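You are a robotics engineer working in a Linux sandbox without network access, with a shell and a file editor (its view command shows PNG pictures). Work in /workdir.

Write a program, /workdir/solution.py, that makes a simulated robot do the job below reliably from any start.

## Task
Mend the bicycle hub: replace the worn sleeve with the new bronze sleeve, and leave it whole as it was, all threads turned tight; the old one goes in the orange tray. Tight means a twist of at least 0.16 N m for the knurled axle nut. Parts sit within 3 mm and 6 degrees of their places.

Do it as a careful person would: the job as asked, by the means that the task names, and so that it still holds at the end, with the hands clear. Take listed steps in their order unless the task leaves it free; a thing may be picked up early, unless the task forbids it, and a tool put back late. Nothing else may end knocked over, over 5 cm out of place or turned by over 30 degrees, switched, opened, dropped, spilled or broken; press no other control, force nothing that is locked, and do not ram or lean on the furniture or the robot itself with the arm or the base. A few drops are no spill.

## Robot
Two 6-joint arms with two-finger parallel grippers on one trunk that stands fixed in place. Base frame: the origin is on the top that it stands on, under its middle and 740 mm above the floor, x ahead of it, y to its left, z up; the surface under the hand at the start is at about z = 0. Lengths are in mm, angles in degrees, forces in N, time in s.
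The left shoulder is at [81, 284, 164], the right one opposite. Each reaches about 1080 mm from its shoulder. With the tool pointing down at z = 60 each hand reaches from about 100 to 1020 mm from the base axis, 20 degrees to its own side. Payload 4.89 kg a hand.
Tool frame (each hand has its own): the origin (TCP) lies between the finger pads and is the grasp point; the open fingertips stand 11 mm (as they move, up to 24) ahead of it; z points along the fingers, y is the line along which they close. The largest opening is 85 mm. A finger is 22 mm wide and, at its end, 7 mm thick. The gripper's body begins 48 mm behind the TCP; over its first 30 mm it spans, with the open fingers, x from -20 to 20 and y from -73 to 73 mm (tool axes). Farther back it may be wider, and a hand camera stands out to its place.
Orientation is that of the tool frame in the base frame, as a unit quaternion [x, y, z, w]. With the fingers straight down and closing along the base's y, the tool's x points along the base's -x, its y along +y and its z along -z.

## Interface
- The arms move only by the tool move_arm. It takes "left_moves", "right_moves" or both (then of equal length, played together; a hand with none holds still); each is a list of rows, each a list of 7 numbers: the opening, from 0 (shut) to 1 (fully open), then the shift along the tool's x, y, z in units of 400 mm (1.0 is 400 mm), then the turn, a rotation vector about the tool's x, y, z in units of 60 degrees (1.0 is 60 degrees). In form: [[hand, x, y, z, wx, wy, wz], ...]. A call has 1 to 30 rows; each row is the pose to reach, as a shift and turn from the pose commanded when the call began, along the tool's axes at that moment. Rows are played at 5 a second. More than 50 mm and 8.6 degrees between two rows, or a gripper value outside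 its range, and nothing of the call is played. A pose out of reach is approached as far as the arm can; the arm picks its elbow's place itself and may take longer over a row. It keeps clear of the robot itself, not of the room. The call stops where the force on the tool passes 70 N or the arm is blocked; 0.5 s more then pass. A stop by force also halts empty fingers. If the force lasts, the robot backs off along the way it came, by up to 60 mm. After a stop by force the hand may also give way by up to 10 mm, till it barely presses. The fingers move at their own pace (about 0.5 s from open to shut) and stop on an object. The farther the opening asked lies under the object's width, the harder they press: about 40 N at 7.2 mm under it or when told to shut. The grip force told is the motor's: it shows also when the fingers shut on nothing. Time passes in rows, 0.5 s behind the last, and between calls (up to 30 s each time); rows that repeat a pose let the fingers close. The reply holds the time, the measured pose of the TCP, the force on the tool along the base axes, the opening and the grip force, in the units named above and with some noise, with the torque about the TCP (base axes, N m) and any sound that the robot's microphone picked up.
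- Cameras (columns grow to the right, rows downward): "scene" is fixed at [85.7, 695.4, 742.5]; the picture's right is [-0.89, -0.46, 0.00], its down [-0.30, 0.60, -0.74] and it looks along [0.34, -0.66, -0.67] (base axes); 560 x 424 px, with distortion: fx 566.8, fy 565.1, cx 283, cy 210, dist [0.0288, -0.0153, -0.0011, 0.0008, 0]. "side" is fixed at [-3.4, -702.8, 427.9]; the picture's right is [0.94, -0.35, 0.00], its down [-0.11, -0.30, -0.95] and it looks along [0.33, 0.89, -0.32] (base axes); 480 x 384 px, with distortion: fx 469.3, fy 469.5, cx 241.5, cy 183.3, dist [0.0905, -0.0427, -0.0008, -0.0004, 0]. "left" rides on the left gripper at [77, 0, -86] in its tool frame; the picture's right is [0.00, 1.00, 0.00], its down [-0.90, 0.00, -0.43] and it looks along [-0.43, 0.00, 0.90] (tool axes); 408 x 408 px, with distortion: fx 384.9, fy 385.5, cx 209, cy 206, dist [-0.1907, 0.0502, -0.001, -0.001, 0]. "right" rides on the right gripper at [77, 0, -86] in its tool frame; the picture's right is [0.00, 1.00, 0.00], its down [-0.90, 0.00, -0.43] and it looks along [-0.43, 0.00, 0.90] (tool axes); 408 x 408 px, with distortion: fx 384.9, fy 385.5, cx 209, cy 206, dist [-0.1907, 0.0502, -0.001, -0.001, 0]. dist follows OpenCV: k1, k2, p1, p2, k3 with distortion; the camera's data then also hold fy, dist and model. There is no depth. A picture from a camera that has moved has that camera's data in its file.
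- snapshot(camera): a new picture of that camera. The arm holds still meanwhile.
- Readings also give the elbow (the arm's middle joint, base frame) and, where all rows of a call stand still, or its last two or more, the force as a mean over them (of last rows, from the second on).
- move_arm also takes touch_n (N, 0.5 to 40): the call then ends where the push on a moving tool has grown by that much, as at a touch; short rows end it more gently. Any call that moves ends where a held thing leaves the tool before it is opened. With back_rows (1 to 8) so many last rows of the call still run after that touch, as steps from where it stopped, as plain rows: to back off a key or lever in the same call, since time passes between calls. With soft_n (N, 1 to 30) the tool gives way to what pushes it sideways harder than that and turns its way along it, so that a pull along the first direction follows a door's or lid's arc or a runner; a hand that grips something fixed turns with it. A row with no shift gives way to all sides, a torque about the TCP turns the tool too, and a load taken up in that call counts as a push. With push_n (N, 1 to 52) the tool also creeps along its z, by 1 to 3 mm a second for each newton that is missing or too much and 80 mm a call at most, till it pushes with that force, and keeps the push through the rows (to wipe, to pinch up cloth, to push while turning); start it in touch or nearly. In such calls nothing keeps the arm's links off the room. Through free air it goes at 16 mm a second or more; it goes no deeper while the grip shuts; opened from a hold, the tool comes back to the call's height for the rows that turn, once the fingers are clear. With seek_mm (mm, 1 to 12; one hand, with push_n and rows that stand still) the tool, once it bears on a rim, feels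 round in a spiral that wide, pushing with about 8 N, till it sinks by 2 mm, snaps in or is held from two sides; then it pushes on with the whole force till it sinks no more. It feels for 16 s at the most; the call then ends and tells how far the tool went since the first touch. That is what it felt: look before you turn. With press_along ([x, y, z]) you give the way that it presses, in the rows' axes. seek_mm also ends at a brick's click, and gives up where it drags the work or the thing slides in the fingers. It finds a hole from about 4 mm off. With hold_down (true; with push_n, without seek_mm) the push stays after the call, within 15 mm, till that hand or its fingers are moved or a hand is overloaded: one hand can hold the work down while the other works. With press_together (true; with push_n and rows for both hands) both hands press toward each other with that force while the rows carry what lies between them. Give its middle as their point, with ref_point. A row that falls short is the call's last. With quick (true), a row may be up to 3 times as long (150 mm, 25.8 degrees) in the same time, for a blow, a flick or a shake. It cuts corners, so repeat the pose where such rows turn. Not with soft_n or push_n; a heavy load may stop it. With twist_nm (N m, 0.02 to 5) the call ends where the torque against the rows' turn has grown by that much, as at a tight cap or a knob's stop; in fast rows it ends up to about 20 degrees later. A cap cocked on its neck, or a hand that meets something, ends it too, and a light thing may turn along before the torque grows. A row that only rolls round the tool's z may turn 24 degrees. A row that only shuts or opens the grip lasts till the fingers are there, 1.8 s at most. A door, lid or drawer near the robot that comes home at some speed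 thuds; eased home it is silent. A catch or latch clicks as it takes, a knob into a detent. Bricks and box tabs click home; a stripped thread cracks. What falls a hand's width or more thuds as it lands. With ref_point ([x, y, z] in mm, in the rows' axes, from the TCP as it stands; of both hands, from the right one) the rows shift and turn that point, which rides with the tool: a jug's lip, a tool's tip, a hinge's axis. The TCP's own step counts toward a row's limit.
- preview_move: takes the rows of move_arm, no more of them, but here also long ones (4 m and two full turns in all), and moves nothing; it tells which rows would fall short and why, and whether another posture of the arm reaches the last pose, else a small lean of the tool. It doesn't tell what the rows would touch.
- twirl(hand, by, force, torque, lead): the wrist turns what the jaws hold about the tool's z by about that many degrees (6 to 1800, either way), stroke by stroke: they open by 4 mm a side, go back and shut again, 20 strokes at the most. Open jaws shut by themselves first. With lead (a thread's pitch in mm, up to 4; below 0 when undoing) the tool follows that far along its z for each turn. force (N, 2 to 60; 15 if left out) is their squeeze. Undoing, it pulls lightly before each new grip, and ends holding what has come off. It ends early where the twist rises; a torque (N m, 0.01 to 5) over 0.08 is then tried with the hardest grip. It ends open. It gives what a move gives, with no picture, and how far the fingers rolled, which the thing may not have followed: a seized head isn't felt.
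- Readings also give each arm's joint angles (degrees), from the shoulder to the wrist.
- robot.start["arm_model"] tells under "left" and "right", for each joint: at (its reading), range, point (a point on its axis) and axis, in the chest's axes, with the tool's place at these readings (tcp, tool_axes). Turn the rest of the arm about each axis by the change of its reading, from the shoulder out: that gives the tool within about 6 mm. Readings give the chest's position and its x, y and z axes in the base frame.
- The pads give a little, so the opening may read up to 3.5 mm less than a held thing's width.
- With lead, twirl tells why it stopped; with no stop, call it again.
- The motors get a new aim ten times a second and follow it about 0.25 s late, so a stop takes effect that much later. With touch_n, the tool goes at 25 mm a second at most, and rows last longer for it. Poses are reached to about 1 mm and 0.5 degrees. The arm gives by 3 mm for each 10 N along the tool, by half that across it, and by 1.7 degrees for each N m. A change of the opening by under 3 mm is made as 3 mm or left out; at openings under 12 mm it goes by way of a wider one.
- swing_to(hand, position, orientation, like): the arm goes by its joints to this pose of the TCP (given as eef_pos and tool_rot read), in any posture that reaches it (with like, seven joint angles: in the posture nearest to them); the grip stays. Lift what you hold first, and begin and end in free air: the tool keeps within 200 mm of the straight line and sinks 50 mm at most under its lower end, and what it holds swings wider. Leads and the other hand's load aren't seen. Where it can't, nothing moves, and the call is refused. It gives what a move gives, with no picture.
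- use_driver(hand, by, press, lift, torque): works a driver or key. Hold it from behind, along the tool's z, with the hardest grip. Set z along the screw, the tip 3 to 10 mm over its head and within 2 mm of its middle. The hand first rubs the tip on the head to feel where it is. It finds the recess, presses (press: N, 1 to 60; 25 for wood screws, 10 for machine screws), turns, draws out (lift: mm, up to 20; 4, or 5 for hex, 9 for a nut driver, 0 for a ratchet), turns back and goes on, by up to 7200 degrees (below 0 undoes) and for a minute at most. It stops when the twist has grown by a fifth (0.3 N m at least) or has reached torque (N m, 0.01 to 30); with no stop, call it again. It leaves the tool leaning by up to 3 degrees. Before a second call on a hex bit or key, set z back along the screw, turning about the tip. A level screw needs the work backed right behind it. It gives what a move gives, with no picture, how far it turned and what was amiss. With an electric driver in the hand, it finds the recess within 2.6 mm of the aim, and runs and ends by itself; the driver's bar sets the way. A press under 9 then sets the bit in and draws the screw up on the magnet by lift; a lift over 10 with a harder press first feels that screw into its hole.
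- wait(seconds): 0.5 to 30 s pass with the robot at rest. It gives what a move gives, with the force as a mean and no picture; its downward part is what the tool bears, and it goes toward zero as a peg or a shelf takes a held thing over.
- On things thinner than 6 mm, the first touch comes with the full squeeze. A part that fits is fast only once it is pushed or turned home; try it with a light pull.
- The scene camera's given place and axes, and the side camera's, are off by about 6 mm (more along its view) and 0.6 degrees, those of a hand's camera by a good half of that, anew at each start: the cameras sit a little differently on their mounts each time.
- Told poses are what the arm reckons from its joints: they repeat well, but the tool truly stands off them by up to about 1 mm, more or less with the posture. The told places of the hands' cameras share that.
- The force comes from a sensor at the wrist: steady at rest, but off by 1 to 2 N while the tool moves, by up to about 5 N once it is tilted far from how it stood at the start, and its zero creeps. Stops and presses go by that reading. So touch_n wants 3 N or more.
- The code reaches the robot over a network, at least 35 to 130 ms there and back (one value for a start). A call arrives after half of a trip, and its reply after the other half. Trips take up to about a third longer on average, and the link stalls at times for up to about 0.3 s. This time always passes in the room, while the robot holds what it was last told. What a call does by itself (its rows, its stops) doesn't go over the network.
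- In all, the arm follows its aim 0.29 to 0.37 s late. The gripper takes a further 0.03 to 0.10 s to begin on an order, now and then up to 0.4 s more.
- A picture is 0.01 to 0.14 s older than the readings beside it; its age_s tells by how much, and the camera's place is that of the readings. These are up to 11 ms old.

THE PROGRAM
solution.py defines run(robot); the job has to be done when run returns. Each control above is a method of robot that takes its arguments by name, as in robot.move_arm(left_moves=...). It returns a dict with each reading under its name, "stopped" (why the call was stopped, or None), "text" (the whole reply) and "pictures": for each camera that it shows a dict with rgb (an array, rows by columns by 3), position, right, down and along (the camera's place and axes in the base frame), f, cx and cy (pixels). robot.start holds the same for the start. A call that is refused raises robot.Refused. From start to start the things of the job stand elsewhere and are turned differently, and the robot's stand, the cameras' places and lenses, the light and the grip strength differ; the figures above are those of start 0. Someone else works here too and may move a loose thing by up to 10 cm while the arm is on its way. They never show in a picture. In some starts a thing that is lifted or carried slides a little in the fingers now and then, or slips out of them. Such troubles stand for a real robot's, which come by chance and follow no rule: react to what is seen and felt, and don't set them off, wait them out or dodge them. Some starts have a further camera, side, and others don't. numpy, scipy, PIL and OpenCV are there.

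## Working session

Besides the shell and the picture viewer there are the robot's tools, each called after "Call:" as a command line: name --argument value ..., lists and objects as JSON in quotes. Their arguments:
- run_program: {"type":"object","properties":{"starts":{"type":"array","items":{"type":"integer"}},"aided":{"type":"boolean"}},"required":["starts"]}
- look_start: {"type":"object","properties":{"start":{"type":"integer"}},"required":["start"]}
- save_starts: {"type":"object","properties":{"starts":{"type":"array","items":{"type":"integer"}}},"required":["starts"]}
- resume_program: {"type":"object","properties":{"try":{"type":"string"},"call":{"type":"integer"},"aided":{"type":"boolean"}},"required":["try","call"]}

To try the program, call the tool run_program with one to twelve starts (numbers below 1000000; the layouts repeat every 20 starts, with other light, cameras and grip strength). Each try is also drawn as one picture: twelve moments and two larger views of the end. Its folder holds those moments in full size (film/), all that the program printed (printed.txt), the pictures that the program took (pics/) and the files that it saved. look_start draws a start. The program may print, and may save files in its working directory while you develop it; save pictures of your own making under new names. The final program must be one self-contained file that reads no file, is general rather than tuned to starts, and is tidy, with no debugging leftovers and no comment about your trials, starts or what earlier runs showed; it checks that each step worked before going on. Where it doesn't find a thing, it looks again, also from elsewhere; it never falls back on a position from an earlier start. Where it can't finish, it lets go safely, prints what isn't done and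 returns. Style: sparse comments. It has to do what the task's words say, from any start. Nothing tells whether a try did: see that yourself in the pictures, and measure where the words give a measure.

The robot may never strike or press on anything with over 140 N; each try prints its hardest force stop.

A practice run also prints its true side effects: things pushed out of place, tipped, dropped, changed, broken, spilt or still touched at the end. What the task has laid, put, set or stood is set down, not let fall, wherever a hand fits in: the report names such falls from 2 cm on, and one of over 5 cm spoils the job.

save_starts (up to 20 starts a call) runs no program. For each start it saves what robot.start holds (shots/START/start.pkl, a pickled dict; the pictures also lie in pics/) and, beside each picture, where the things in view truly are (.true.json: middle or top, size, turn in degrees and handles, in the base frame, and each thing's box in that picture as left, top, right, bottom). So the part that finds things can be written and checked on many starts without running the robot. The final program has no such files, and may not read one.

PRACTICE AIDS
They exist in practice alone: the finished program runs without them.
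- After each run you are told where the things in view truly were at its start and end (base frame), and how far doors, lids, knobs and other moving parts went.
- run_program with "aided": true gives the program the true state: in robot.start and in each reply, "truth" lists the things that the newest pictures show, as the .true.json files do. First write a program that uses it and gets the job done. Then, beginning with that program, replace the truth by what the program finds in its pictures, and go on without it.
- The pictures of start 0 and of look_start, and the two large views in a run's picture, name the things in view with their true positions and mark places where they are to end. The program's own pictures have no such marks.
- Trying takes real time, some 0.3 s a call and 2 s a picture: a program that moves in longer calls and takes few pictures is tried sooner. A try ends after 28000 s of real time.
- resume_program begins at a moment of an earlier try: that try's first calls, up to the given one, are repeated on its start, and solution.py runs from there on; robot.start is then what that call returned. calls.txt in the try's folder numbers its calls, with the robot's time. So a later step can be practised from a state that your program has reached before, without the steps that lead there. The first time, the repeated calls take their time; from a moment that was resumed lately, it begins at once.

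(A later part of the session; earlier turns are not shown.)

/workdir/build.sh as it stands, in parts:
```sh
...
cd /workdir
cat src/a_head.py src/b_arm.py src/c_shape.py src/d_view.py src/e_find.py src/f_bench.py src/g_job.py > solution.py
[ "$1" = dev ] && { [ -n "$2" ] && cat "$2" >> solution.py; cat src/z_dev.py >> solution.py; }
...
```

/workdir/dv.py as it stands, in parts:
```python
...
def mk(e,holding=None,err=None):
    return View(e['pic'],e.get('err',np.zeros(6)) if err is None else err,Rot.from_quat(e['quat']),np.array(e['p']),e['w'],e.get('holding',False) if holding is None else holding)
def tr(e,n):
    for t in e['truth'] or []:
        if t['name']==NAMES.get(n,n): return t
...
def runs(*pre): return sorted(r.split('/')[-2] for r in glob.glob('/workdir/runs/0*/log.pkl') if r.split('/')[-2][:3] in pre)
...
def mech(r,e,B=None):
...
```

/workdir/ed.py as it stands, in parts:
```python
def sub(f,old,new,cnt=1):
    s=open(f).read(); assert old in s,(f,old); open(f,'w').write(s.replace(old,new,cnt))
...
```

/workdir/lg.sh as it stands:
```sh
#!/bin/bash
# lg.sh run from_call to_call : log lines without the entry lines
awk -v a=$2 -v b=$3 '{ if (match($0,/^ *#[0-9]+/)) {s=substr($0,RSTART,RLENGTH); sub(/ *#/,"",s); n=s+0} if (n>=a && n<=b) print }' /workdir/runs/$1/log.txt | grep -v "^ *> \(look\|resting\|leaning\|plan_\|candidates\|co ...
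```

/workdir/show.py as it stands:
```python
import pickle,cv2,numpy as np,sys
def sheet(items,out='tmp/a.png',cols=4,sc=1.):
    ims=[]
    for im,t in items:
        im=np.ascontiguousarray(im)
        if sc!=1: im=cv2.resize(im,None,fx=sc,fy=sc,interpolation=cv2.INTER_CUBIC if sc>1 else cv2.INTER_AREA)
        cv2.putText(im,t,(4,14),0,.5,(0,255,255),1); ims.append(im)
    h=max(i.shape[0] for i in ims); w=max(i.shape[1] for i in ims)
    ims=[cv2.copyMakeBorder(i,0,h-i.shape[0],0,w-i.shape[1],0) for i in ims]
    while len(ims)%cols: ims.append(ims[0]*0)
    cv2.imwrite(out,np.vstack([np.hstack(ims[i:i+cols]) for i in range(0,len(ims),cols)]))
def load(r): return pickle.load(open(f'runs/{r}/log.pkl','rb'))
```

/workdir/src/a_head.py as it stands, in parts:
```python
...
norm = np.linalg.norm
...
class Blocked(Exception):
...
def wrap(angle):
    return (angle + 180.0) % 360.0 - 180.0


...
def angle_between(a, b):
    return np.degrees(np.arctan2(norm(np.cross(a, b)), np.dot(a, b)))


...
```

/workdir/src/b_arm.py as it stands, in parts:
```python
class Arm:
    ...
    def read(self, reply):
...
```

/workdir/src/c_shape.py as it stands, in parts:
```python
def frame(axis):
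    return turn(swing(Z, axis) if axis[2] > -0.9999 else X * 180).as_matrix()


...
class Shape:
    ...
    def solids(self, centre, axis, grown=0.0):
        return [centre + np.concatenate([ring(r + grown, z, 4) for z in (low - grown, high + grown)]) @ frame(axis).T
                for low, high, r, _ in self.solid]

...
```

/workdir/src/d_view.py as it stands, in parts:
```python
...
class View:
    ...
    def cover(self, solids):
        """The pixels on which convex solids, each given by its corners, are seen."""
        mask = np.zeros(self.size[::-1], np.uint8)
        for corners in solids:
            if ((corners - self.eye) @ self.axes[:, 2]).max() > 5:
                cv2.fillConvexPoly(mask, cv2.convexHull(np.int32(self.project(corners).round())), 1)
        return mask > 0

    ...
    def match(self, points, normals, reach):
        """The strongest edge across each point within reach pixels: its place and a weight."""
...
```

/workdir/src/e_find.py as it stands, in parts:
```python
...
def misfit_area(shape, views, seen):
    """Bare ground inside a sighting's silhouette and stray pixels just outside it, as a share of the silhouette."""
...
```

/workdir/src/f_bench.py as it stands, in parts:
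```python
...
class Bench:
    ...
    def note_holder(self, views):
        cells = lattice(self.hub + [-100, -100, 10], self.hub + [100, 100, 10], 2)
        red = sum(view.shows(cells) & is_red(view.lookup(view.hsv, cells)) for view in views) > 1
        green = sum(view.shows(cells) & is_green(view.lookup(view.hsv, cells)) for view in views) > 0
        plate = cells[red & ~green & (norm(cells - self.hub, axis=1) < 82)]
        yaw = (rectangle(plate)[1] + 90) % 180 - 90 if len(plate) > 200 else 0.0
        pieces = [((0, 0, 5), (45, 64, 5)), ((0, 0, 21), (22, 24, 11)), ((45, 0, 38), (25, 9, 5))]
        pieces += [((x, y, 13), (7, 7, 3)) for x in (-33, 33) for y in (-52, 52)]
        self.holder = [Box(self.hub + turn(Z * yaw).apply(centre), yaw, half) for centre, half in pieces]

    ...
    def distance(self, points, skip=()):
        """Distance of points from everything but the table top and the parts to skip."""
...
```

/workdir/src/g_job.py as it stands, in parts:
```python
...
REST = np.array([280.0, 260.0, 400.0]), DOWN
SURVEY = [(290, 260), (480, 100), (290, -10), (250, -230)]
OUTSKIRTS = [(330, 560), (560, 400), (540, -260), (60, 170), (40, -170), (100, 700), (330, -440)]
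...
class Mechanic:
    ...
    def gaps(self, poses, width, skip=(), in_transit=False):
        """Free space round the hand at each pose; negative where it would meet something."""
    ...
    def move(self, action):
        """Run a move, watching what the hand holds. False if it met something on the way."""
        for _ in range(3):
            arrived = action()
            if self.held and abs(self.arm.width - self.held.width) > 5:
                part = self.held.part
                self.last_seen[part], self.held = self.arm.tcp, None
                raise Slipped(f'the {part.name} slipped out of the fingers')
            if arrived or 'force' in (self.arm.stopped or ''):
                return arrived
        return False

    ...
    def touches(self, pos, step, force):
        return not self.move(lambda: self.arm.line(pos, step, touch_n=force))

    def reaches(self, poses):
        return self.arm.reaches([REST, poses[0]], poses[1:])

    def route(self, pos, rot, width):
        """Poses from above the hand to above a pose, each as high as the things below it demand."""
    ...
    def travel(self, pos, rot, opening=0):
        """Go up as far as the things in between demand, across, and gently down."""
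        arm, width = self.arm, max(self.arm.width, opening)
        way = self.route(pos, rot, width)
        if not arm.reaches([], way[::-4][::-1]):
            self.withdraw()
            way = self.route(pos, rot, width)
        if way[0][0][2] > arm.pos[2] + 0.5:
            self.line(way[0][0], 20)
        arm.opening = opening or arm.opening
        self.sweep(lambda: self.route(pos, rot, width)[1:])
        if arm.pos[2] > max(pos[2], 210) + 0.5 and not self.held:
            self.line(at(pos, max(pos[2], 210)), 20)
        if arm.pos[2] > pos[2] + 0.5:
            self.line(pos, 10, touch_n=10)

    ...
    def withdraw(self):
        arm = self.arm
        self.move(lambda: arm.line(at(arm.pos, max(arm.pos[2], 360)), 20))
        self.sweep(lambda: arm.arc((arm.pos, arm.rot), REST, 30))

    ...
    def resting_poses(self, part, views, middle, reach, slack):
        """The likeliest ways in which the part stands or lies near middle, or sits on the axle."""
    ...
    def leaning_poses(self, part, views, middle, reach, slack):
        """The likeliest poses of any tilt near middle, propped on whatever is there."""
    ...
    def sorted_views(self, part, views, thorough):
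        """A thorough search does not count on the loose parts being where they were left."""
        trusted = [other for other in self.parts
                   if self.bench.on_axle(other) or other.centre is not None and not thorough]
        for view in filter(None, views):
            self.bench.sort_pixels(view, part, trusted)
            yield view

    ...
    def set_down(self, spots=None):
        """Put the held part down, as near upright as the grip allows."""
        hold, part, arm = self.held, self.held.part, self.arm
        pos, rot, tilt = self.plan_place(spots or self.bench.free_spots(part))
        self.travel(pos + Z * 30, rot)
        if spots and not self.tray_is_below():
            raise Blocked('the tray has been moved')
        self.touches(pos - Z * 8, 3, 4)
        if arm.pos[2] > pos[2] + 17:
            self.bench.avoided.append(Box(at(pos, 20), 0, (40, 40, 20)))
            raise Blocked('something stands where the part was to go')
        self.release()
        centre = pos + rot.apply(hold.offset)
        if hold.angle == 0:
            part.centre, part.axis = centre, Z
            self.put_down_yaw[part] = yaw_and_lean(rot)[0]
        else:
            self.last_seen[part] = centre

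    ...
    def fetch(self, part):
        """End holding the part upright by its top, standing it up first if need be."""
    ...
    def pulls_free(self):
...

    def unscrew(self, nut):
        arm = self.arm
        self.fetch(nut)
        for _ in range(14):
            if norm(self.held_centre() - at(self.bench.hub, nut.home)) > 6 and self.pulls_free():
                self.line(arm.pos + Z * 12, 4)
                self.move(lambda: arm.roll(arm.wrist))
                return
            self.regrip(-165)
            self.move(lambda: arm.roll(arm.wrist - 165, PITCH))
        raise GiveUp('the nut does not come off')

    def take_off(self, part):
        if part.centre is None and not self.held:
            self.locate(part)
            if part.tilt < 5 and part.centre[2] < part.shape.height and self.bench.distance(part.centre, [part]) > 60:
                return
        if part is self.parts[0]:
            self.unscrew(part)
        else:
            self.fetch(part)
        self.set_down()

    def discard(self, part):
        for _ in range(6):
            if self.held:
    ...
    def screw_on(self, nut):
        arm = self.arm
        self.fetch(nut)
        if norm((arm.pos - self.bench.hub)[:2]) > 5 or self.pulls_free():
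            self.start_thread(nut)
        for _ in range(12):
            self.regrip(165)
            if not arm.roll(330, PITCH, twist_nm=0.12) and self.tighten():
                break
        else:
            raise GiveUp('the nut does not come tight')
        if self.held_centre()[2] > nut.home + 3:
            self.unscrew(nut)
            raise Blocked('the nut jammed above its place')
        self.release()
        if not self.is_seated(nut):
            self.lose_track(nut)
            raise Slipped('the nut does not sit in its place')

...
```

View /workdir/tmp/a.png

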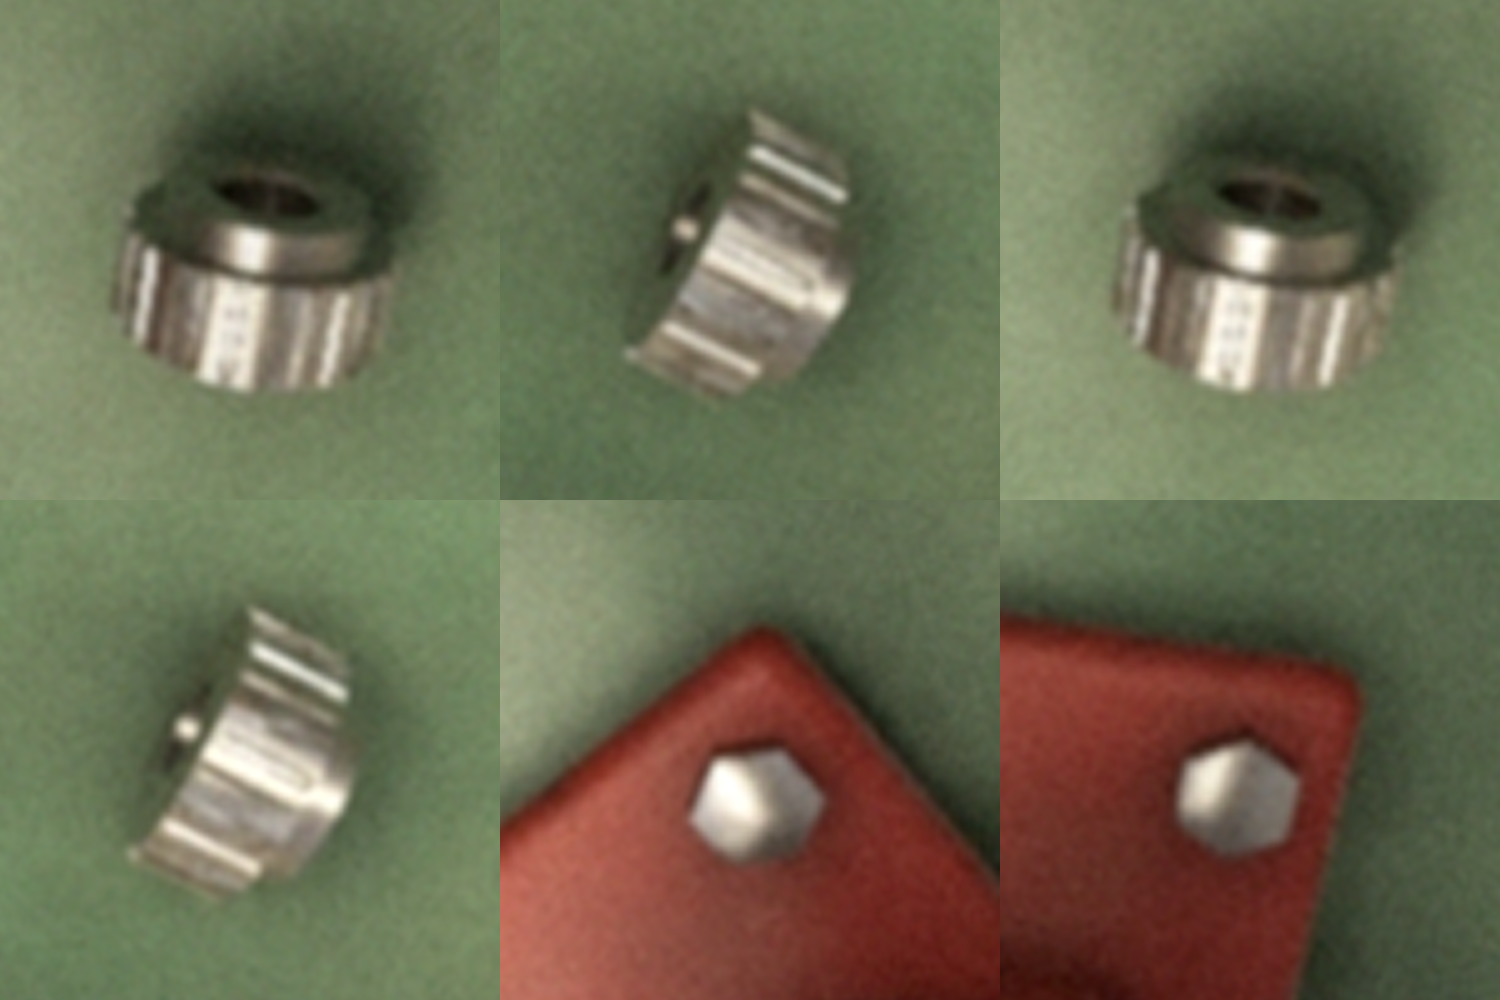

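```bash
cd /workdir; cat tmp/bench_inspect.py; cat ed.py; ls runs | cut -c1-3 | uniq -c
```

```text
exec(open('dv.py').read())
import re
for r in sys.argv[1:]:
    txt=open(f'runs/{r}/log.txt').read().splitlines(); L=load(r); B=pickle.load(open(f'runs/{r}/bench.pkl','rb'))
    cur=None; seenkeys={}
    for l in txt:
        m_=re.match(r' *> inspect \[<(.*?) None .*?> ?,(?: S\(.*? q\S+)? \[(.*?)\]',l)
        if m_: cur=[m_.group(1),np.array(m_.group(2).split(),float),[]]
        m_=re.match(r' *#\d+ PIC (\d+)',l)
        if m_ and cur: cur[2].append(int(m_.group(1)))
        if cur and re.match(r' *[<!] inspect',l):
            name,g,I=cur; cur=None
            if not I: continue
            e=L[I[0]]; m=mech(r,e,B); p=m.by[name]
            t=tr(L[I[-1]],name) or tr(e,name); true=t and norm(np.array(t['centre'])-g)<35
            key=(name,t['tilt'] if true else tuple(np.round(g/40))); seenkeys[key]=seenkeys.get(key,0)+1
            if seenkeys[key]>1: continue
            t0=time.time()
            views=list(m.sorted_views(p,[mk(L[i]) for i in I],False)); s=m.identify(p,views,g)
            ok=s.quality>p.sure
            good=(ok and true and norm(s.centre-t['centre'])<2.5) or (not ok and not true)
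            print('  ' if good else '!!',r,I[0],f'{name:13s}',f'TRUE t{t["tilt"]}' if true else f'false {np.round(g)}',f'q{s.quality:.2f}',s.quality and f'm{misfit_area(p.shape,views,s):.2f} t{angle_between(s.axis,Z):.0f}'+(f' e{norm(s.centre-t["centre"]):.1f}' if true else ''),f'{time.time()-t0:.0f}s',flush=True)
def sub(f,old,new,cnt=1):
    s=open(f).read(); assert old in s,(f,old); open(f,'w').write(s.replace(old,new,cnt))
def between(f,a,b,new):
    s=open(f).read(); i=s.index(a); j=s.index(b,i) if b else len(s); open(f,'w').write(s[:i]+new+s[j:])
G='src/g_job.py'
      1 002
      1 003
      1 004
      1 005
      1 006
      2 007
      2 008
      2 009
     12 010
     10 011
      4 012
      8 013
      3 014
     12 015
     12 016
     12 017
```

```bash
cd /workdir; export OMP_NUM_THREADS=1 OPENBLAS_NUM_THREADS=1; cp -r src tmp/src_017; python - <<'E'
exec(open('ed.py').read())
sub('src/f_bench.py',"pieces = [((0, 0, 5), (45, 64, 5)),","pieces = [((0, 0, 0), (45, 64, 10)),")
E
cat > tmp/dump.py <<'E'
exec(open('dv.py').read())
import re,os
half=int(sys.argv[1])
for r in runs('015','016','017')[half::2]:
    if os.path.exists(f'tmp/dump/{r}.pkl'): continue
    txt=open(f'runs/{r}/log.txt').read().splitlines(); L=load(r); B=pickle.load(open(f'runs/{r}/bench.pkl','rb'))
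    c,y,h=B['holder'][0]; B['holder'][0]=(c*[1,1,0],y,(45,64,10))
    cur=None; seenkeys={}; out=[]
    for l in txt:
        m_=re.match(r' *> inspect \[<(.*?) None .*?> ?,(?: S\(.*? q\S+)? \[(.*?)\]',l)
        if m_: cur=[m_.group(1),np.array(m_.group(2).split(),float),[],'True' in l]
        m_=re.match(r' *#\d+ PIC (\d+)',l)
        if m_ and cur: cur[2].append(int(m_.group(1)))
        if cur and re.match(r' *[<!] inspect',l):
            name,g,I,thorough=cur; cur=None
            if not I: continue
            e=L[I[0]]; m=mech(r,e,B); p=m.by[name]
            t=tr(L[I[-1]],name) or tr(e,name); true=bool(t and norm(np.array(t['centre'])-g)<35)
            key=(name,t['tilt'] if true else tuple(np.round(g/40))); seenkeys[key]=seenkeys.get(key,0)+1
            if seenkeys[key]>(2 if true else 1) or (name=='bronze sleeve' and true and t['tilt']==0): continue
            views=list(m.sorted_views(p,[mk(L[i]) for i in I],thorough))
            cands=[]
            for kind,found in (('rest',m.resting_poses(p,views,g,30,1.2)),('lean',m.leaning_poses(p,views,g,np.array([20,20,18]),1.5))):
                for s in found:
                    pts=s.centre+p.shape.skin@frame(s.axis).T
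                    ins=[v.cover(p.shape.solids(s.centre,s.axis)) &(v.valid>0) for v in views]
                    cands.append(dict(kind=kind,score=s.score,q=s.quality,c=s.centre,a=s.axis,mis=misfit_area(p.shape,views,s),
                        gap=m.bench.distance(pts).min(),low=pts[:,2].min(),stray=sum((i&v.stray).sum() for i,v in zip(ins,views))/max(1,sum(i.sum() for i in ins))))
            out.append(dict(r=r,I=I,name=name,g=g,t=t,true=true,cands=cands,sure=p.sure,two=p.two_way))
    pickle.dump(out,open(f'tmp/dump/{r}.pkl','wb')); print(r,len(out),flush=True)
E
mkdir -p tmp/dump; (timeout 2000 python -u tmp/dump.py 0 > tmp/d0.txt 2>&1 &) ; (timeout 2000 python -u tmp/dump.py 1 > tmp/d1.txt 2>&1 &); sleep 5; ./lg.sh 017_start35 128 142 230; grep -n "^ *#138 " runs/017_start35/log.txt
```

```text
 #128 t203 l n1 {'touch_n': 10} p[250.6 146.7 180.3] R0 q6 32 w45.6 F[-0.3 -0.3 0.3] T0.0
 #129 PIC 15
 truth bearing [250.0, 147.0, 113.0] tilt 0 [107.0, 119.0]
 S(262 q0.77 [250.4 146.4 113. ] Z)
 < confirm = [250.4 146.4 113. ] cpu 0.4
 #130 t206 l n9 {'touch_n': 8} p[250.4 146.6 135.1] R0 q6 31 w45.6 F[-0.5 -0.1 -0.2] T0.0
 #131 t207 l n1 p[250.5 146.5 135.2] R0 q6 31 w31.2 F[ 0. -0.3 0.6] T-0.01
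 #132 PIC 16
 truth bearing [250.0, 146.0, 113.0] tilt 0 [107.0, 119.0]
 S(251 q0.75 [249.8 146.3 114. ] [-0.0, -0.0, 1.0])
 < gauge = None cpu 0.3 H(bearing w31.2 off[ 0.1 0. 22.2] ax[-0.0, -0.0, -1.0] a0)
 > set_down []
 < plan_place = [[245.1 10.6 28.2], R0, 0] cpu 0.2
 #135 t209 l n3 p[250.3 146.7 192. ] R0 q6 32 w31.2 F[-0.5 -0.4 0. ] T-0.02
 #136 t212 l n11 p[245.1 10.9 108. ] R0 q6 48 w31.2 F[-0.1 0.7 -0.5] T-0.03
 #137 t215 l n5 {'touch_n': 10} p[245. 10.8 58. ] R0 q6 48 w31.2 F[ 0. -0.3 -0.1] T-0.01
 #138 t218 l n13 {'touch_n': 4} p[245.2 10.8 28.1] R0 q6 48 w31.2 F[-0.5 -0.2 0.3] T-0.01 stopped in row 13 (left hand): the force on the tool passed
 #139 t219 l n1 p[245.3 10.9 28.1] R0 q6 48 w47.5 F[ 0.1 0.2 -0.4] T0.0
 #140 t221 l n5 p[245.2 11.2 72.8] R0 q6 48 w47.5 F[-0.1 0.2 -0.6] T-0.03
 < set_down = None cpu 0.8
< take_off = None cpu 1.8
> take_off [<hub shell [250.4 146.6 76. ] Z>]
 > pick [<hub shell [250.4 146.6 76. ] Z>]
 < plan_grip = [H(hub shell w42.0 off[ 0. 0. 46.5] ax[-0.0, -0.0, -1.0] a0), [250.4 146.6 122.5], R0] cpu 0.3
 #142 t223 l n5 p[244.8 11.3 167.8] R0 q6 48 w47.5 F[ 0.1 0.2 -0.6] T-0.02
202:  #138 t218 l n13 {'touch_n': 4} p[245.2  10.8  28.1] R(0 [ 0. -0.  0.]) q6 48 w31.2 F[-0.5 -0.2  0.3] T-0.01 stopped in row 13 (left hand): the force on the tool passed  
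```

View /workdir/runs/017_start32/film.png

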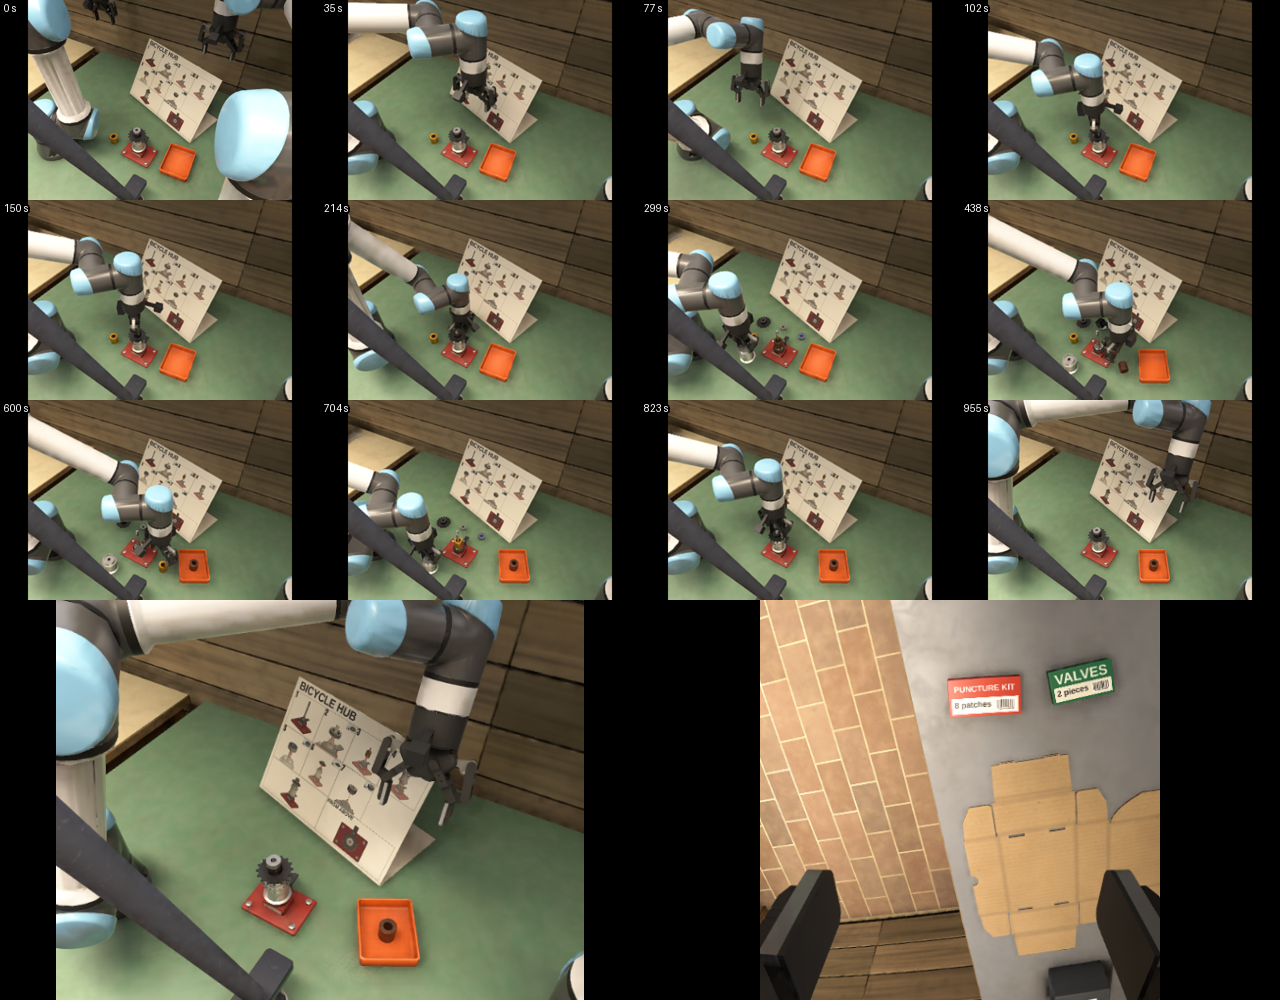

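```bash
cd /workdir; export OMP_NUM_THREADS=1 OPENBLAS_NUM_THREADS=1; cat > tmp/traym.py <<'E'
exec(open('dv.py').read())
for r in runs(*sys.argv[1:]):
    L=load(r); last={}
    for k,e in enumerate(L):
        for nm in ('orange tray','hub leaflet'):
            t=tr(e,nm)
            if t:
                p=np.array([*(t.get('top') or t['centre'])[:2],t['yaw']])
                if nm in last and (norm((p-last[nm][0])[:2])>3 or abs(wrap(p[2]-last[nm][0][2]))>3): print(r,nm,last[nm][0],'->',p,'between calls',last[nm][1],e['n'],e['tag'])
                last[nm]=(p,e['n'])
E
python tmp/traym.py 015 016 017
```

```text
015_start12 orange tray [235. -62.   8.] -> [239. -85.   8.] between calls 221 230 discard/locate/look
015_start13 hub leaflet [ 511.  -18. -102.] -> [541. -21. -97.] between calls 149 158 take_off/locate/look
016_start29 hub leaflet [437.  25. -83.] -> [469.  28. -91.] between calls 357 367 slide_on/locate/look
016_start34 orange tray [ 154.  -54. -173.] -> [ 149.  -58. -173.] between calls 333 343 slide_on/locate/look
017_start32 orange tray [235. -62.   7.] -> [ 249. -120.   29.] between calls 211 222 discard/locate/look
017_start47 orange tray [253. -14.  71.] -> [247. -43.  65.] between calls 132 143 take_off/locate/look
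017_start49 orange tray [ 200. -203.  -90.] -> [ 197. -249. -109.] between calls 311 324 slide_on/locate/look
017_start49 hub leaflet [437.  25. -83.] -> [482.  33. -94.] between calls 311 354 slide_on/locate/look
017_start54 orange tray [ 154.  -54. -173.] -> [ 158.  -63. -179.] between calls 169 180 discard/locate/look
```

```bash
cd /workdir; ./lg.sh 017_start32 209 222 170; echo; ./lg.sh 017_start47 130 143 170; echo; ./lg.sh 017_start49 309 324 170; echo; ./lg.sh 016_start29 355 367 170
```

```text
 #209 t329 l n9 {'touch_n': 8} p[201.9 96.6 103.1] R-0 q6 44 w49.2 F[ 0.3 -0.7 -0.3] T0.01
 #210 t330 l n1 p[202.1 96.7 103. ] R(-0 [-1. -0. 0.]) q6 44 w33.2 F[-0.1 -0.5 0. ] T0.01
 #211 PIC 26
 truth worn sleeve [200.0, 97.0, 72.0] tilt 1 [53.0, 90.0]
 S(242 q0.59 [200. 96.8 70.9] [-0.01, 0.01, 1.0])
 < gauge = None cpu 0.2 H(worn sleeve w33.2 off[ 1.8 0. 31. ] ax[-0.0, -0.0, -1.0] a0)
 > set_down [[[237.2 -61.4 4. ]]]
 < plan_place = [[238.1 -63. 53. ], R-60, 0] cpu 0.2
 #214 t333 l n6 p[201.4 97.2 219.4] R(-0 [-1. -0. 0.]) q6 44 w33.2 F[ 0.1 0. -3. ] T-0.01
DROP ('worn sleeve', 'discard') 2 5
 #215 t336 l n5 p[218.6 32.2 205.5] R-28 q6 22 w84.7 F[ 0.3 0. -1. ] T0.01 ['heard: thud, thud']
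 ! set_down Slipped('the worn sleeve slipped out of the fingers')
! discard Slipped('the worn sleeve slipped out of the fingers')
the worn sleeve slipped out of the fingers; trying again
> back_off []
 #216 t336 l n1 p[218.6 32.4 205.6] R-28 q6 22 w84.7 F[-0.3 -0.2 -0.2] T0.01
 #217 t338 l n6 p[218.9 32.5 275.3] R-28 q6 22 w84.7 F[ 0.1 -0.2 -1.1] T-0.02
< back_off = None cpu 0.0
> discard [<worn sleeve None Z>]
 > locate [<worn sleeve None Z>]
 #220 t340 l n3 p[218.5 32.1 319.3] R-28 q6 22 w84.7 F[ 0.3 -0.3 -1.3] T-0.01
 #221 t342 l n7 p[251.6 32.3 320.2] R(-0 [-0. 25. 0.]) q6 34 w84.7 F[ 1. -0.1 -1.4] T0.0
 #222 PIC 27
 truth worn sleeve [180.0, -66.0, 17.0] tilt 90 [0.0, 33.0]
 < candidates = [[182.6 -65. 15. ]] cpu 0.1
 > inspect [<worn sleeve None Z>, [182.6 -65. 15. ], False]

 #130 t194 l n9 {'touch_n': 8} p[200.4 146.7 151.3] R0 q6 37 w45.1 F[0.4 0.3 0.5] T0.0
 #131 t196 l n1 p[200.3 146.7 151.4] R0 q6 37 w29.3 F[0. 0.3 0.2] T-0.01
 #132 PIC 17
 truth sprocket [200.0, 147.0, 129.0] tilt 0 [119.0, 139.0]
 S(155 q0.42 [199. 146.9 129.7] [0.0, -0.0, 1.0])
 < gauge = None cpu 0.3 H(sprocket w29.3 off[ 0.2 0. 22.4] ax[-0.0, -0.0, -1.0] a0)
 > set_down []
 < plan_place = [[361. 139. 32.4], R0, 0] cpu 0.2
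 #135 t199 l n3 p[199.9 147.3 196. ] R0 q6 37 w29.3 F[-0.1 0.6 -2.1] T-0.01
DROP ('sprocket', 'take_off') 3 6
 #136 t201 l n6 p[277.1 133.2 196.6] R-0 q6 31 w85.2 F[-0.6 -0.1 0.4] T-0.01
 ! set_down Slipped('the sprocket slipped out of the fingers')
! take_off Slipped('the sprocket slipped out of the fingers')
the sprocket slipped out of the fingers; trying again
> back_off []
 #137 t202 l n1 p[277. 133.3 196.7] R-0 q6 31 w85.2 F[-0.6 -0.1 0.3] T-0.02
 #138 t204 l n6 p[276.5 133.3 266.1] R-0 q6 31 w85.2 F[-0.1 0. 0. ] T-0.01
< back_off = None cpu 0.0
> take_off [<sprocket None Z>]
 > locate [<sprocket None Z>]
 #141 t205 l n2 p[277.1 132.8 300.8] R-0 q6 31 w85.2 F[ 0. 0.3 -0.2] T-0.04
 #142 t207 l n6 p[387.5 133. 300.5] R(-0 [ 0. 40. -0.]) q6 13 w85.2 F[ 1.9 -0.1 -1.1] T-0.03
 #143 PIC 18
 truth sprocket [308.0, 78.0, 10.0] tilt 180 [0.0, 20.0]
 < candidates = [[308.7 77.6 15. ], [ 53.7 312.3 15. ]] cpu 0.1
 > inspect [<sprocket None Z>, [308.7 77.6 15. ], False]

 #309 t518 l n20 p[415.5 305.9 138.4] R(-80 [-25. -5. 0.]) q6 -102 w60.0 F[ 0.8 -0.2 -0.8] T-0.07
 #310 t522 l n7 {'touch_n': 10} p[415.5 305.8 77.2] R(-80 [-24. -5. 0.]) q6 -102 w60.0 F[ 0.4 -0.4 -0.4] T-0.03
 #311 PIC 46
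 truth hub shell [420.0, 281.0, 28.0] tilt 90 [-10.0, 66.0]
 S(423 q0.60 [419.4 278.4 27.9] [0.16, -0.99, 0.0])
 < confirm = [419.9 280.7 27.9] cpu 0.6
 #312 t525 l n10 {'touch_n': 8} p[419.1 287.4 36.2] R(-80 [-24. -5. 0.]) q6 -98 w60.0 F[ 0.7 -0.3 -0.4] T-0.06
 #313 t527 l n1 p[419.1 287.6 36.2] R(-80 [-25. -5. 0.]) q6 -98 w45.2 F[ 1. -0.6 -0.6] T-0.08
 > set_down []
 < plan_place = [[182.1 -33.4 36.2], R(-60 [-22. -13. 0.]), 90] cpu 0.2
 #316 t532 l n14 p[418.1 286.7 313. ] R(-80 [-24. -5. 0.]) q6 -98 w45.2 F[ 0.2 -0.3 -3.5] T-0.05
DROP ('hub shell', 'slide_on') 5 8
 #317 t537 l n8 p[386.2 172.3 270.6] R(-74 [-23. -7. 0.]) q6 -69 w85.1 F[ 0.8 -0.4 -0.2] T-0.06 ['heard: thud']
 ! set_down Slipped('the hub shell slipped out of the fingers')
 ! fetch Slipped('the hub shell slipped out of the fingers')
 ! bring_over_axle Slipped('the hub shell slipped out of the fingers')
! slide_on Slipped('the hub shell slipped out of the fingers')
the hub shell slipped out of the fingers; trying again
> back_off []
 #318 t538 l n1 p[386.4 172.4 270.8] R(-74 [-23. -7. 0.]) q6 -69 w85.1 F[ 0.9 -0.3 -0.2] T-0.05
 #319 t540 l n6 p[386.1 172.8 340.6] R(-74 [-23. -7. 0.]) q6 -69 w85.1 F[ 0.5 0. -0.9] T-0.07
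< back_off = None cpu 0.0
> slide_on [<hub shell None [0.18, -0.98, 0.0]>]
 > locate [<hub shell None [0.18, -0.98, 0.0]>]
 #322 t541 l n1 p[386.1 172.9 348.4] R(-74 [-23. -7. 0.]) q6 -69 w85.1 F[ 0.9 -0.4 -0.8] T-0.08
 #323 t544 l n14 p[322.1 260.8 449.1] R(0 [-0. 26. 0.]) q6 3 w85.1 F[-1.4 0. 0.4] T0.0
 #324 PIC 47
 truth hub shell [230.0, -157.0, 28.0] tilt 90 [-10.0, 67.0]
 < candidates = [[ 21.6 238.7 15. ], [ 12.1 332.4 15. ]] cpu 0.0
 > inspect [<hub shell None [0.18, -0.98, 0.0]>, [ 21.6 238.7 15. ], False]

 #355 t528 l n9 {'touch_n': 8} p[458.5 343.3 78.6] R-45 q6 -54 w58.3 F[0.2 0.6 0. ] T-0.01
 #356 t530 l n1 p[458.6 343.4 78.8] R-45 q6 -53 w42.0 F[0.3 0.6 0.1] T0.0
 #357 PIC 52
 truth hub shell [458.0, 343.0, 34.0] tilt 0 [0.0, 68.0]
 S(509 q0.72 [457.5 343.4 34.3] Z)
 < gauge = None cpu 0.2 H(hub shell w42.0 off[ 0.5 0. 44.8] ax[-0.0, -0.0, -1.0] a0)
 #359 t534 l n14 p[459.2 344.1 356.5] R-45 q6 -54 w42.0 F[ 0.4 0.7 -3.2] T-0.02
DROP ('hub shell', 'slide_on') 10 13
 #360 t538 l n13 p[225.4 104. 357.5] R-3 q6 37 w85.1 F[ 1.1 0.5 -0.5] T-0.03 ['heard: thud']
 ! bring_over_axle Slipped('the hub shell slipped out of the fingers')
! slide_on Slipped('the hub shell slipped out of the fingers')
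the hub shell slipped out of the fingers; trying again
> back_off []
 #361 t538 l n1 p[225.8 104. 357.5] R-3 q6 37 w85.1 F[0.9 0.3 0. ] T-0.02
 #362 t540 l n6 p[225.5 104.3 427.6] R-3 q6 37 w85.1 F[ 0.8 0.2 -0.6] T-0.02 ['heard: thud, thud, thud, thud']
< back_off = None cpu 0.0
> slide_on [<hub shell None Z>]
 > locate [<hub shell None Z>]
 #365 t545 l n17 p[323.2 274.8 319.9] R(-120 [-16. 9. 0.]) q6 -132 w85.1 F[1.1 0.5 0.5] T-0.06
 #366 t546 l n4 p[322.9 274.4 253.1] R(-120 [-16. 9. 0.]) q6 -132 w85.1 F[1.3 1.2 0.5] T-0.04
 #367 PIC 53
 truth hub shell [711.0, 1649.0, -712.0] tilt 90 [-747.0, -677.0]
 < candidates = [[ 257.4 -152.9 15. ], [-53.6 148.4 15. ]] cpu 0.0
 > inspect [<hub shell None Z>, [ 257.4 -152.9 15. ], False]
```

```bash
cd /workdir; export OMP_NUM_THREADS=1 OPENBLAS_NUM_THREADS=1; python - <<'E'
exec(open('ed.py').read())
sub(G,"SURVEY = [(290, 260), (480, 100),","SURVEY = [(290, 260), (450, 100),")
sub(G,"if arrived or 'force' in (self.arm.stopped or ''):","if arrived or any(word in (self.arm.stopped or '') for word in ('force', 'blocked')):")
sub(G,"""        way = self.route(pos, rot, width)
        if not arm.reaches([], way[::-4][::-1]):
            self.withdraw()
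            way = self.route(pos, rot, width)
""","""        way = self.route(pos, rot, width)
        if self.gaps(way, width).min() < 0 or not arm.reaches([], way[::-4][::-1]):
            self.withdraw()
            way = self.route(pos, rot, width)
            if self.gaps(way, width).min() < 0:
                raise Blocked('there is no free way for the hand')
""")
sub(G,"""    def unscrew(self, nut):
        arm = self.arm
        self.fetch(nut)
""","""    def over_axle(self):
        return norm((self.arm.pos - self.bench.hub)[:2]) < 5

    def unscrew(self, nut):
        arm = self.arm
""")
sub(G,"""        if part is self.parts[0]:
            self.unscrew(part)
        else:
            self.fetch(part)
        self.set_down()
""","""        self.fetch(part)
        if part is self.parts[0] and self.over_axle():
            self.unscrew(part)
        self.set_down()
""")
sub(G,"if norm((arm.pos - self.bench.hub)[:2]) > 5 or self.pulls_free():","if not self.over_axle() or self.pulls_free():")
sub(G,"self.touches(pos - Z * 8, 3, 4)","self.touches(pos - Z * 8, 2, 4)")
E
cat tmp/d0.txt tmp/d1.txt; grep -h "preview short" runs/017_start53/log.txt | sed 's/^ *#[0-9]* //' | cut -c1-200 | head -30; grep -h "blocked" runs/01[5-7]*/log.txt | wc -l;  grep -l "blocked" runs/01[0-7]*/log.txt
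```

```text
015_start1 2
preview short 7 left hand would fall short: row 6 (row 6: joint 3 at its end (1 is at the shoulder); short by 9.0 mm and 0.0 degrees; another posture of the arm reaches the last pose)
preview short 8 left hand would fall short: row 7, 8 (row 7: joint 6 at its end (1 is at the shoulder); short by 25.0 mm and 96.0 degrees; another posture of the arm reaches the last pose)
preview short 12 left hand would fall short: row 8, 9, 10, 11, 12 (row 8: joint 6 at its end (1 is at the shoulder); short by 21.0 mm and 61.0 degrees; another posture of the arm reaches the last pose
preview short 11 left hand would fall short: row 8, 9, 10, 11 (row 8: joint 6 at its end (1 is at the shoulder); short by 23.0 mm and 59.0 degrees; another posture of the arm reaches the last pose)
preview short 12 left hand would fall short: row 9, 10, 11, 12 (row 9: joint 6 at its end (1 is at the shoulder); short by 18.0 mm and 45.0 degrees; another posture of the arm reaches the last pose)
preview short 12 left hand would fall short: row 8, 9, 10, 11, 12 (row 8: joint 6 at its end (1 is at the shoulder); short by 21.0 mm and 61.0 degrees; another posture of the arm reaches the last pose
preview short 11 left hand would fall short: row 8, 9, 10, 11 (row 8: joint 6 at its end (1 is at the shoulder); short by 23.0 mm and 59.0 degrees; another posture of the arm reaches the last pose)
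preview short 12 left hand would fall short: row 9, 10, 11, 12 (row 9: joint 6 at its end (1 is at the shoulder); short by 18.0 mm and 45.0 degrees; another posture of the arm reaches the last pose)
preview short 12 left hand would fall short: row 8, 9, 10, 11, 12 (row 8: joint 6 at its end (1 is at the shoulder); short by 20.0 mm and 60.0 degrees; another posture of the arm reaches the last pose
preview short 12 left hand would fall short: row 9, 10, 11, 12 (row 9: joint 6 at its end (1 is at the shoulder); short by 21.0 mm and 57.0 degrees; another posture of the arm reaches the last pose)
preview short 9 left hand would fall short: row 8, 9 (row 8: joint 6 at its end (1 is at the shoulder); short by 7.0 mm and 35.0 degrees; another posture of the arm reaches the last pose)
preview short 9 left hand would fall short: row 8, 9 (row 8: joint 6 at its end (1 is at the shoulder); short by 6.0 mm and 35.0 degrees; another posture of the arm reaches the last pose)
preview short 8 left hand would fall short: row 7, 8 (row 7: joint 6 at its end (1 is at the shoulder); short by 8.0 mm and 44.0 degrees; another posture of the arm reaches the last pose)
preview short 5 left hand would fall short: row 3, 4, 5 (row 3: the arm would meet the robot's body; short by 3.0 mm and 16.0 degrees; another posture of the arm reaches the last pose)
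preview short 11 left hand would fall short: row 9, 10, 11 (row 9: joint 6 at its end (1 is at the shoulder); short by 13.0 mm and 71.0 degrees; another posture of the arm reaches the last pose)
preview short 10 left hand would fall short: row 8, 9, 10 (row 8: joint 6 at its end (1 is at the shoulder); short by 14.0 mm and 83.0 degrees; another posture of the arm reaches the last pose)
preview short 9 left hand would fall short: row 8, 9 (row 8: the arm would meet the robot's body; short by 23.0 mm and 6.0 degrees; another posture of the arm reaches the last pose)
preview short 10 left hand would fall short: row 9 (row 9: joint 3 at its end (1 is at the shoulder); short by 11.0 mm and 1.0 degrees; another posture of the arm reaches the last pose)
preview short 10 left hand would fall short: row 10 (row 10: joint 6 at its end (1 is at the shoulder); short by 17.0 mm and 102.0 degrees; another posture of the arm reaches the last pose)
preview short 10 left hand would fall short: row 8, 9, 10 (row 8: joint 6 at its end (1 is at the shoulder); short by 49.0 mm and 119.0 degrees; another posture of the arm reaches the last pose)
preview short 10 left hand would fall short: row 8, 9, 10 (row 8: joint 6 at its end (1 is at the shoulder); short by 44.0 mm and 107.0 degrees; another posture of the arm reaches the last pose)
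preview short 9 left hand would fall short: row 8, 9 (row 8: joint 6 at its end (1 is at the shoulder); short by 51.0 mm and 116.0 degrees; another posture of the arm reaches the last pose)
preview short 10 left hand would fall short: row 8, 9, 10 (row 8: joint 6 at its end (1 is at the shoulder); short by 39.0 mm and 94.0 degrees; another posture of the arm reaches the last pose)
preview short 10 left hand would fall short: row 9, 10 (row 9: the arm would meet the other arm; short by 41.0 mm and 5.0 degrees; no clear posture reaches the last pose from here; it does with the to
preview short 10 left hand would fall short: row 9, 10 (row 9: the arm would meet the other arm; short by 12.0 mm and 2.0 degrees; another posture of the arm reaches the last pose)
preview short 10 left hand would fall short: row 9, 10 (row 9: the arm would meet the other arm; short by 62.0 mm and 6.0 degrees; no clear posture reaches the last pose from here)
preview short 10 left hand would fall short: row 9, 10 (row 9: the arm would meet the other arm; short by 78.0 mm and 6.0 degrees; no clear posture reaches the last pose from here)
preview short 11 left hand would fall short: row 10, 11 (row 10: the arm would meet the other arm; short by 91.0 mm and 6.0 degrees; no clear posture reaches the last pose from here)
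preview short 11 left hand would fall short: row 10, 11 (row 10: the arm would meet the other arm; short by 103.0 mm and 5.0 degrees; no clear posture reaches the last pose from here)
preview short 11 left hand would fall short: row 10, 11 (row 10: the arm would meet the other arm; short by 103.0 mm and 4.0 degrees; no clear posture reaches the last pose from here)
6
runs/017_start53/log.txt
```

```bash
cd /workdir; sleep 560; cat tmp/d0.txt tmp/d1.txt
```

```text
015_start1 2
015_start12 11
015_start14 3
015_start16 2
015_start18 2
015_start2 6
016_start20 2
016_start22 5
016_start26 3
016_start28 17
016_start30 6
016_start33 6
017_start32 6
017_start36 3
017_start38 4
015_start11 3
015_start13 6
015_start15 1
015_start17 8
015_start19 4
015_start3 1
016_start21 2
016_start24 3
016_start27 6
016_start29 18
016_start31 9
```

```bash
cd /workdir; sleep 330; tail -n 4 tmp/d0.txt tmp/d1.txt; pgrep -f dump.py | wc -l; cat > tmp/rank.py <<'E'
exec(open('dv.py').read())
D=[d for f in sorted(glob.glob('tmp/dump/*.pkl')) for d in pickle.load(open(f,'rb'))]
def right(d,c):
    if not d['true']: return False
    t=angle_between(c['a'],Z); T=d['t']['tilt']
    if d['two']: t,T=min(t,180-t),min(T,180-T)
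    return norm(c['c']-d['t']['centre'])<3 and abs(t-T)<12
def old(d):
    R=[c for c in d['cands'] if c['kind']=='rest']; Ln=[c for c in d['cands'] if c['kind']=='lean']
    b=max(R,key=lambda c:c['score'],default=None)
    if b is None or b['q']<max(.45,d['sure']+.2):
        l=max(Ln,key=lambda c:c['score'],default=None)
        if l and .85*l['score']>(b['score'] if b else 0): b=l
    return b
def mkrule(pq,pm,sup,lean):
    def f(d):
        k=lambda c:c['score']*c['q']**pq*(1-c['mis'])**pm*(1 if c['kind']=='rest' else lean*(1 if c['gap']<5 else sup))
        return max(d['cands'],key=k,default=None)
    return f
def ev(f,show=False,acc=lambda d,b:b['q']>d['sure']*(.75 if b['stray']>.3 else 1)):
    n=[0,0,0,0,0]
    for d in D:
        b=f(d); ok=b is not None and acc(d,b)
        k=(0 if right(d,b) else 1) if ok and d['true'] else 2 if d['true'] else 3 if ok else 4
        n[k]+=1
        if show and k in (1,2,3):
            print(['','WRONG','MISS','FALSE'][k],d['r'],d['I'],d['name'],d['true'] and (d['t']['centre'],d['t']['tilt']))
            for c in ([b] if b else [])+[c for c in d['cands'] if right(d,c)][:2]:
                print('     ',c['kind'],f"s{c['score']:.0f} q{c['q']:.2f} m{c['mis']:.2f} gap{c['gap']:.0f} low{c['low']:.0f} st{c['stray']:.2f}",c['c'],f"t{angle_between(c['a'],Z):.0f}",right(d,c))
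    return n
if __name__=='__main__':
    print(len(D),'right wrong miss false reject'); print('old',ev(old))
    for pq in (0,1,2):
      for pm in (0,1,3):
        print(pq,pm,[ev(mkrule(pq,pm,sup,lean)) for sup,lean in ((1,.85),(.5,.85),(.5,1),(.5,.7))])
E
python tmp/rank.py
```

```text
==> tmp/d0.txt <==
017_start38 4
017_start46 2
017_start48 4
017_start53 14

==> tmp/d1.txt <==
017_start37 1
017_start39 1
017_start47 7
017_start49 9
2
199 right wrong miss false reject
old [110, 4, 3, 11, 71]
0 0 [[109, 5, 3, 11, 71], [112, 3, 2, 11, 71], [112, 3, 2, 10, 72], [113, 1, 3, 11, 71]]
0 1 [[111, 2, 4, 10, 72], [114, 0, 3, 10, 72], [114, 1, 2, 10, 72], [114, 0, 3, 10, 72]]
0 3 [[111, 2, 4, 10, 72], [114, 1, 2, 10, 72], [114, 1, 2, 10, 72], [114, 1, 2, 10, 72]]
1 0 [[111, 4, 2, 11, 71], [114, 1, 2, 11, 71], [114, 1, 2, 11, 71], [114, 0, 3, 11, 71]]
1 1 [[113, 3, 1, 11, 71], [115, 1, 1, 11, 71], [115, 1, 1, 11, 71], [115, 0, 2, 11, 71]]
1 3 [[113, 2, 2, 10, 72], [115, 0, 2, 10, 72], [115, 1, 1, 10, 72], [115, 0, 2, 10, 72]]
2 0 [[113, 3, 1, 11, 71], [115, 1, 1, 11, 71], [115, 1, 1, 11, 71], [115, 1, 1, 11, 71]]
2 1 [[113, 3, 1, 11, 71], [115, 1, 1, 11, 71], [115, 1, 1, 11, 71], [115, 1, 1, 11, 71]]
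2 3 [[113, 3, 1, 10, 72], [115, 1, 1, 10, 72], [114, 2, 1, 10, 72], [115, 0, 2, 10, 72]]
```

```bash
cd /workdir; export OMP_NUM_THREADS=1 OPENBLAS_NUM_THREADS=1; pgrep -f dump.py | wc -l; python - <<'E'
__name__='x'
exec(open('tmp/rank.py').read())
print(len(D), ev(mkrule(1,1,.5,.85),True))
E
```

```text
0
FALSE 015_start14 [18, 19] sprocket False
      lean s174 q0.48 m0.45 gap-4 low9 st0.00 [365.7 -40.8  24. ] t153 False
FALSE 015_start14 [23, 24] sprocket False
      lean s98 q0.28 m0.31 gap-15 low-4 st0.55 [-125.2  -52.4   27.9] t59 False
FALSE 015_start17 [84, 85] axle nut False
      rest s207 q0.73 m0.18 gap69 low-0 st0.82 [381.8  90.2   7.5] t180 False
FALSE 015_start2 [32, 33] bronze sleeve False
      rest s342 q0.84 m0.02 gap64 low0 st0.98 [195.8 -71.6  18. ] t0 False
FALSE 016_start31 [22, 23] bearing False
      rest s318 q0.94 m0.15 gap3 low0 st0.84 [268.8  64.    6. ] t0 False
FALSE 016_start31 [44, 45] hub shell False
      rest s580 q0.82 m0.02 gap13 low0 st0.93 [326.4  56.5  34. ] t0 False
FALSE 016_start34 [100, 101] hub shell False
      rest s434 q0.63 m0.32 gap-6 low0 st0.65 [232.6  -7.3  27.9] t90 False
FALSE 017_start32 [45, 46] bronze sleeve False
      rest s327 q0.80 m0.03 gap39 low0 st0.97 [184.4 -21.8  18. ] t0 False
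WRONG 017_start35 [32, 33] bronze sleeve ([77.0, 4.0, 17.0], 90)
      lean s183 q0.55 m0.17 gap-14 low-3 st0.30 [82.6  2.2 17.7] t76 False
      rest s120 q0.38 m0.14 gap-13 low0 st0.26 [79.5  2.9 16.6] t90 True
MISS 017_start35 [35, 36] bronze sleeve ([77.0, 4.0, 17.0], 90)
      rest s146 q0.45 m0.11 gap-17 low0 st0.29 [80.   3.8 16.6] t90 False
      rest s114 q0.35 m0.17 gap-14 low0 st0.27 [79.9  3.9 16.6] t90 True
FALSE 017_start38 [59, 60] sprocket False
      lean s95 q0.26 m0.18 gap1 low1 st0.79 [313.1  60.1  12.6] t7 False
FALSE 017_start48 [24, 25] sprocket False
      rest s108 q0.30 m0.04 gap1 low119 st0.16 [249.5  96.2 129. ] t0 False
FALSE 017_start53 [109, 110] axle nut False
      rest s98 q0.50 m0.38 gap-3 low10 st0.00 [123.  -12.7  23.4] t90 False
FALSE 017_start54 [45, 46] hub shell False
      rest s454 q0.73 m0.19 gap72 low0 st0.81 [152.2 265.4  34. ] t180 False
206 [121, 1, 1, 12, 71]
```

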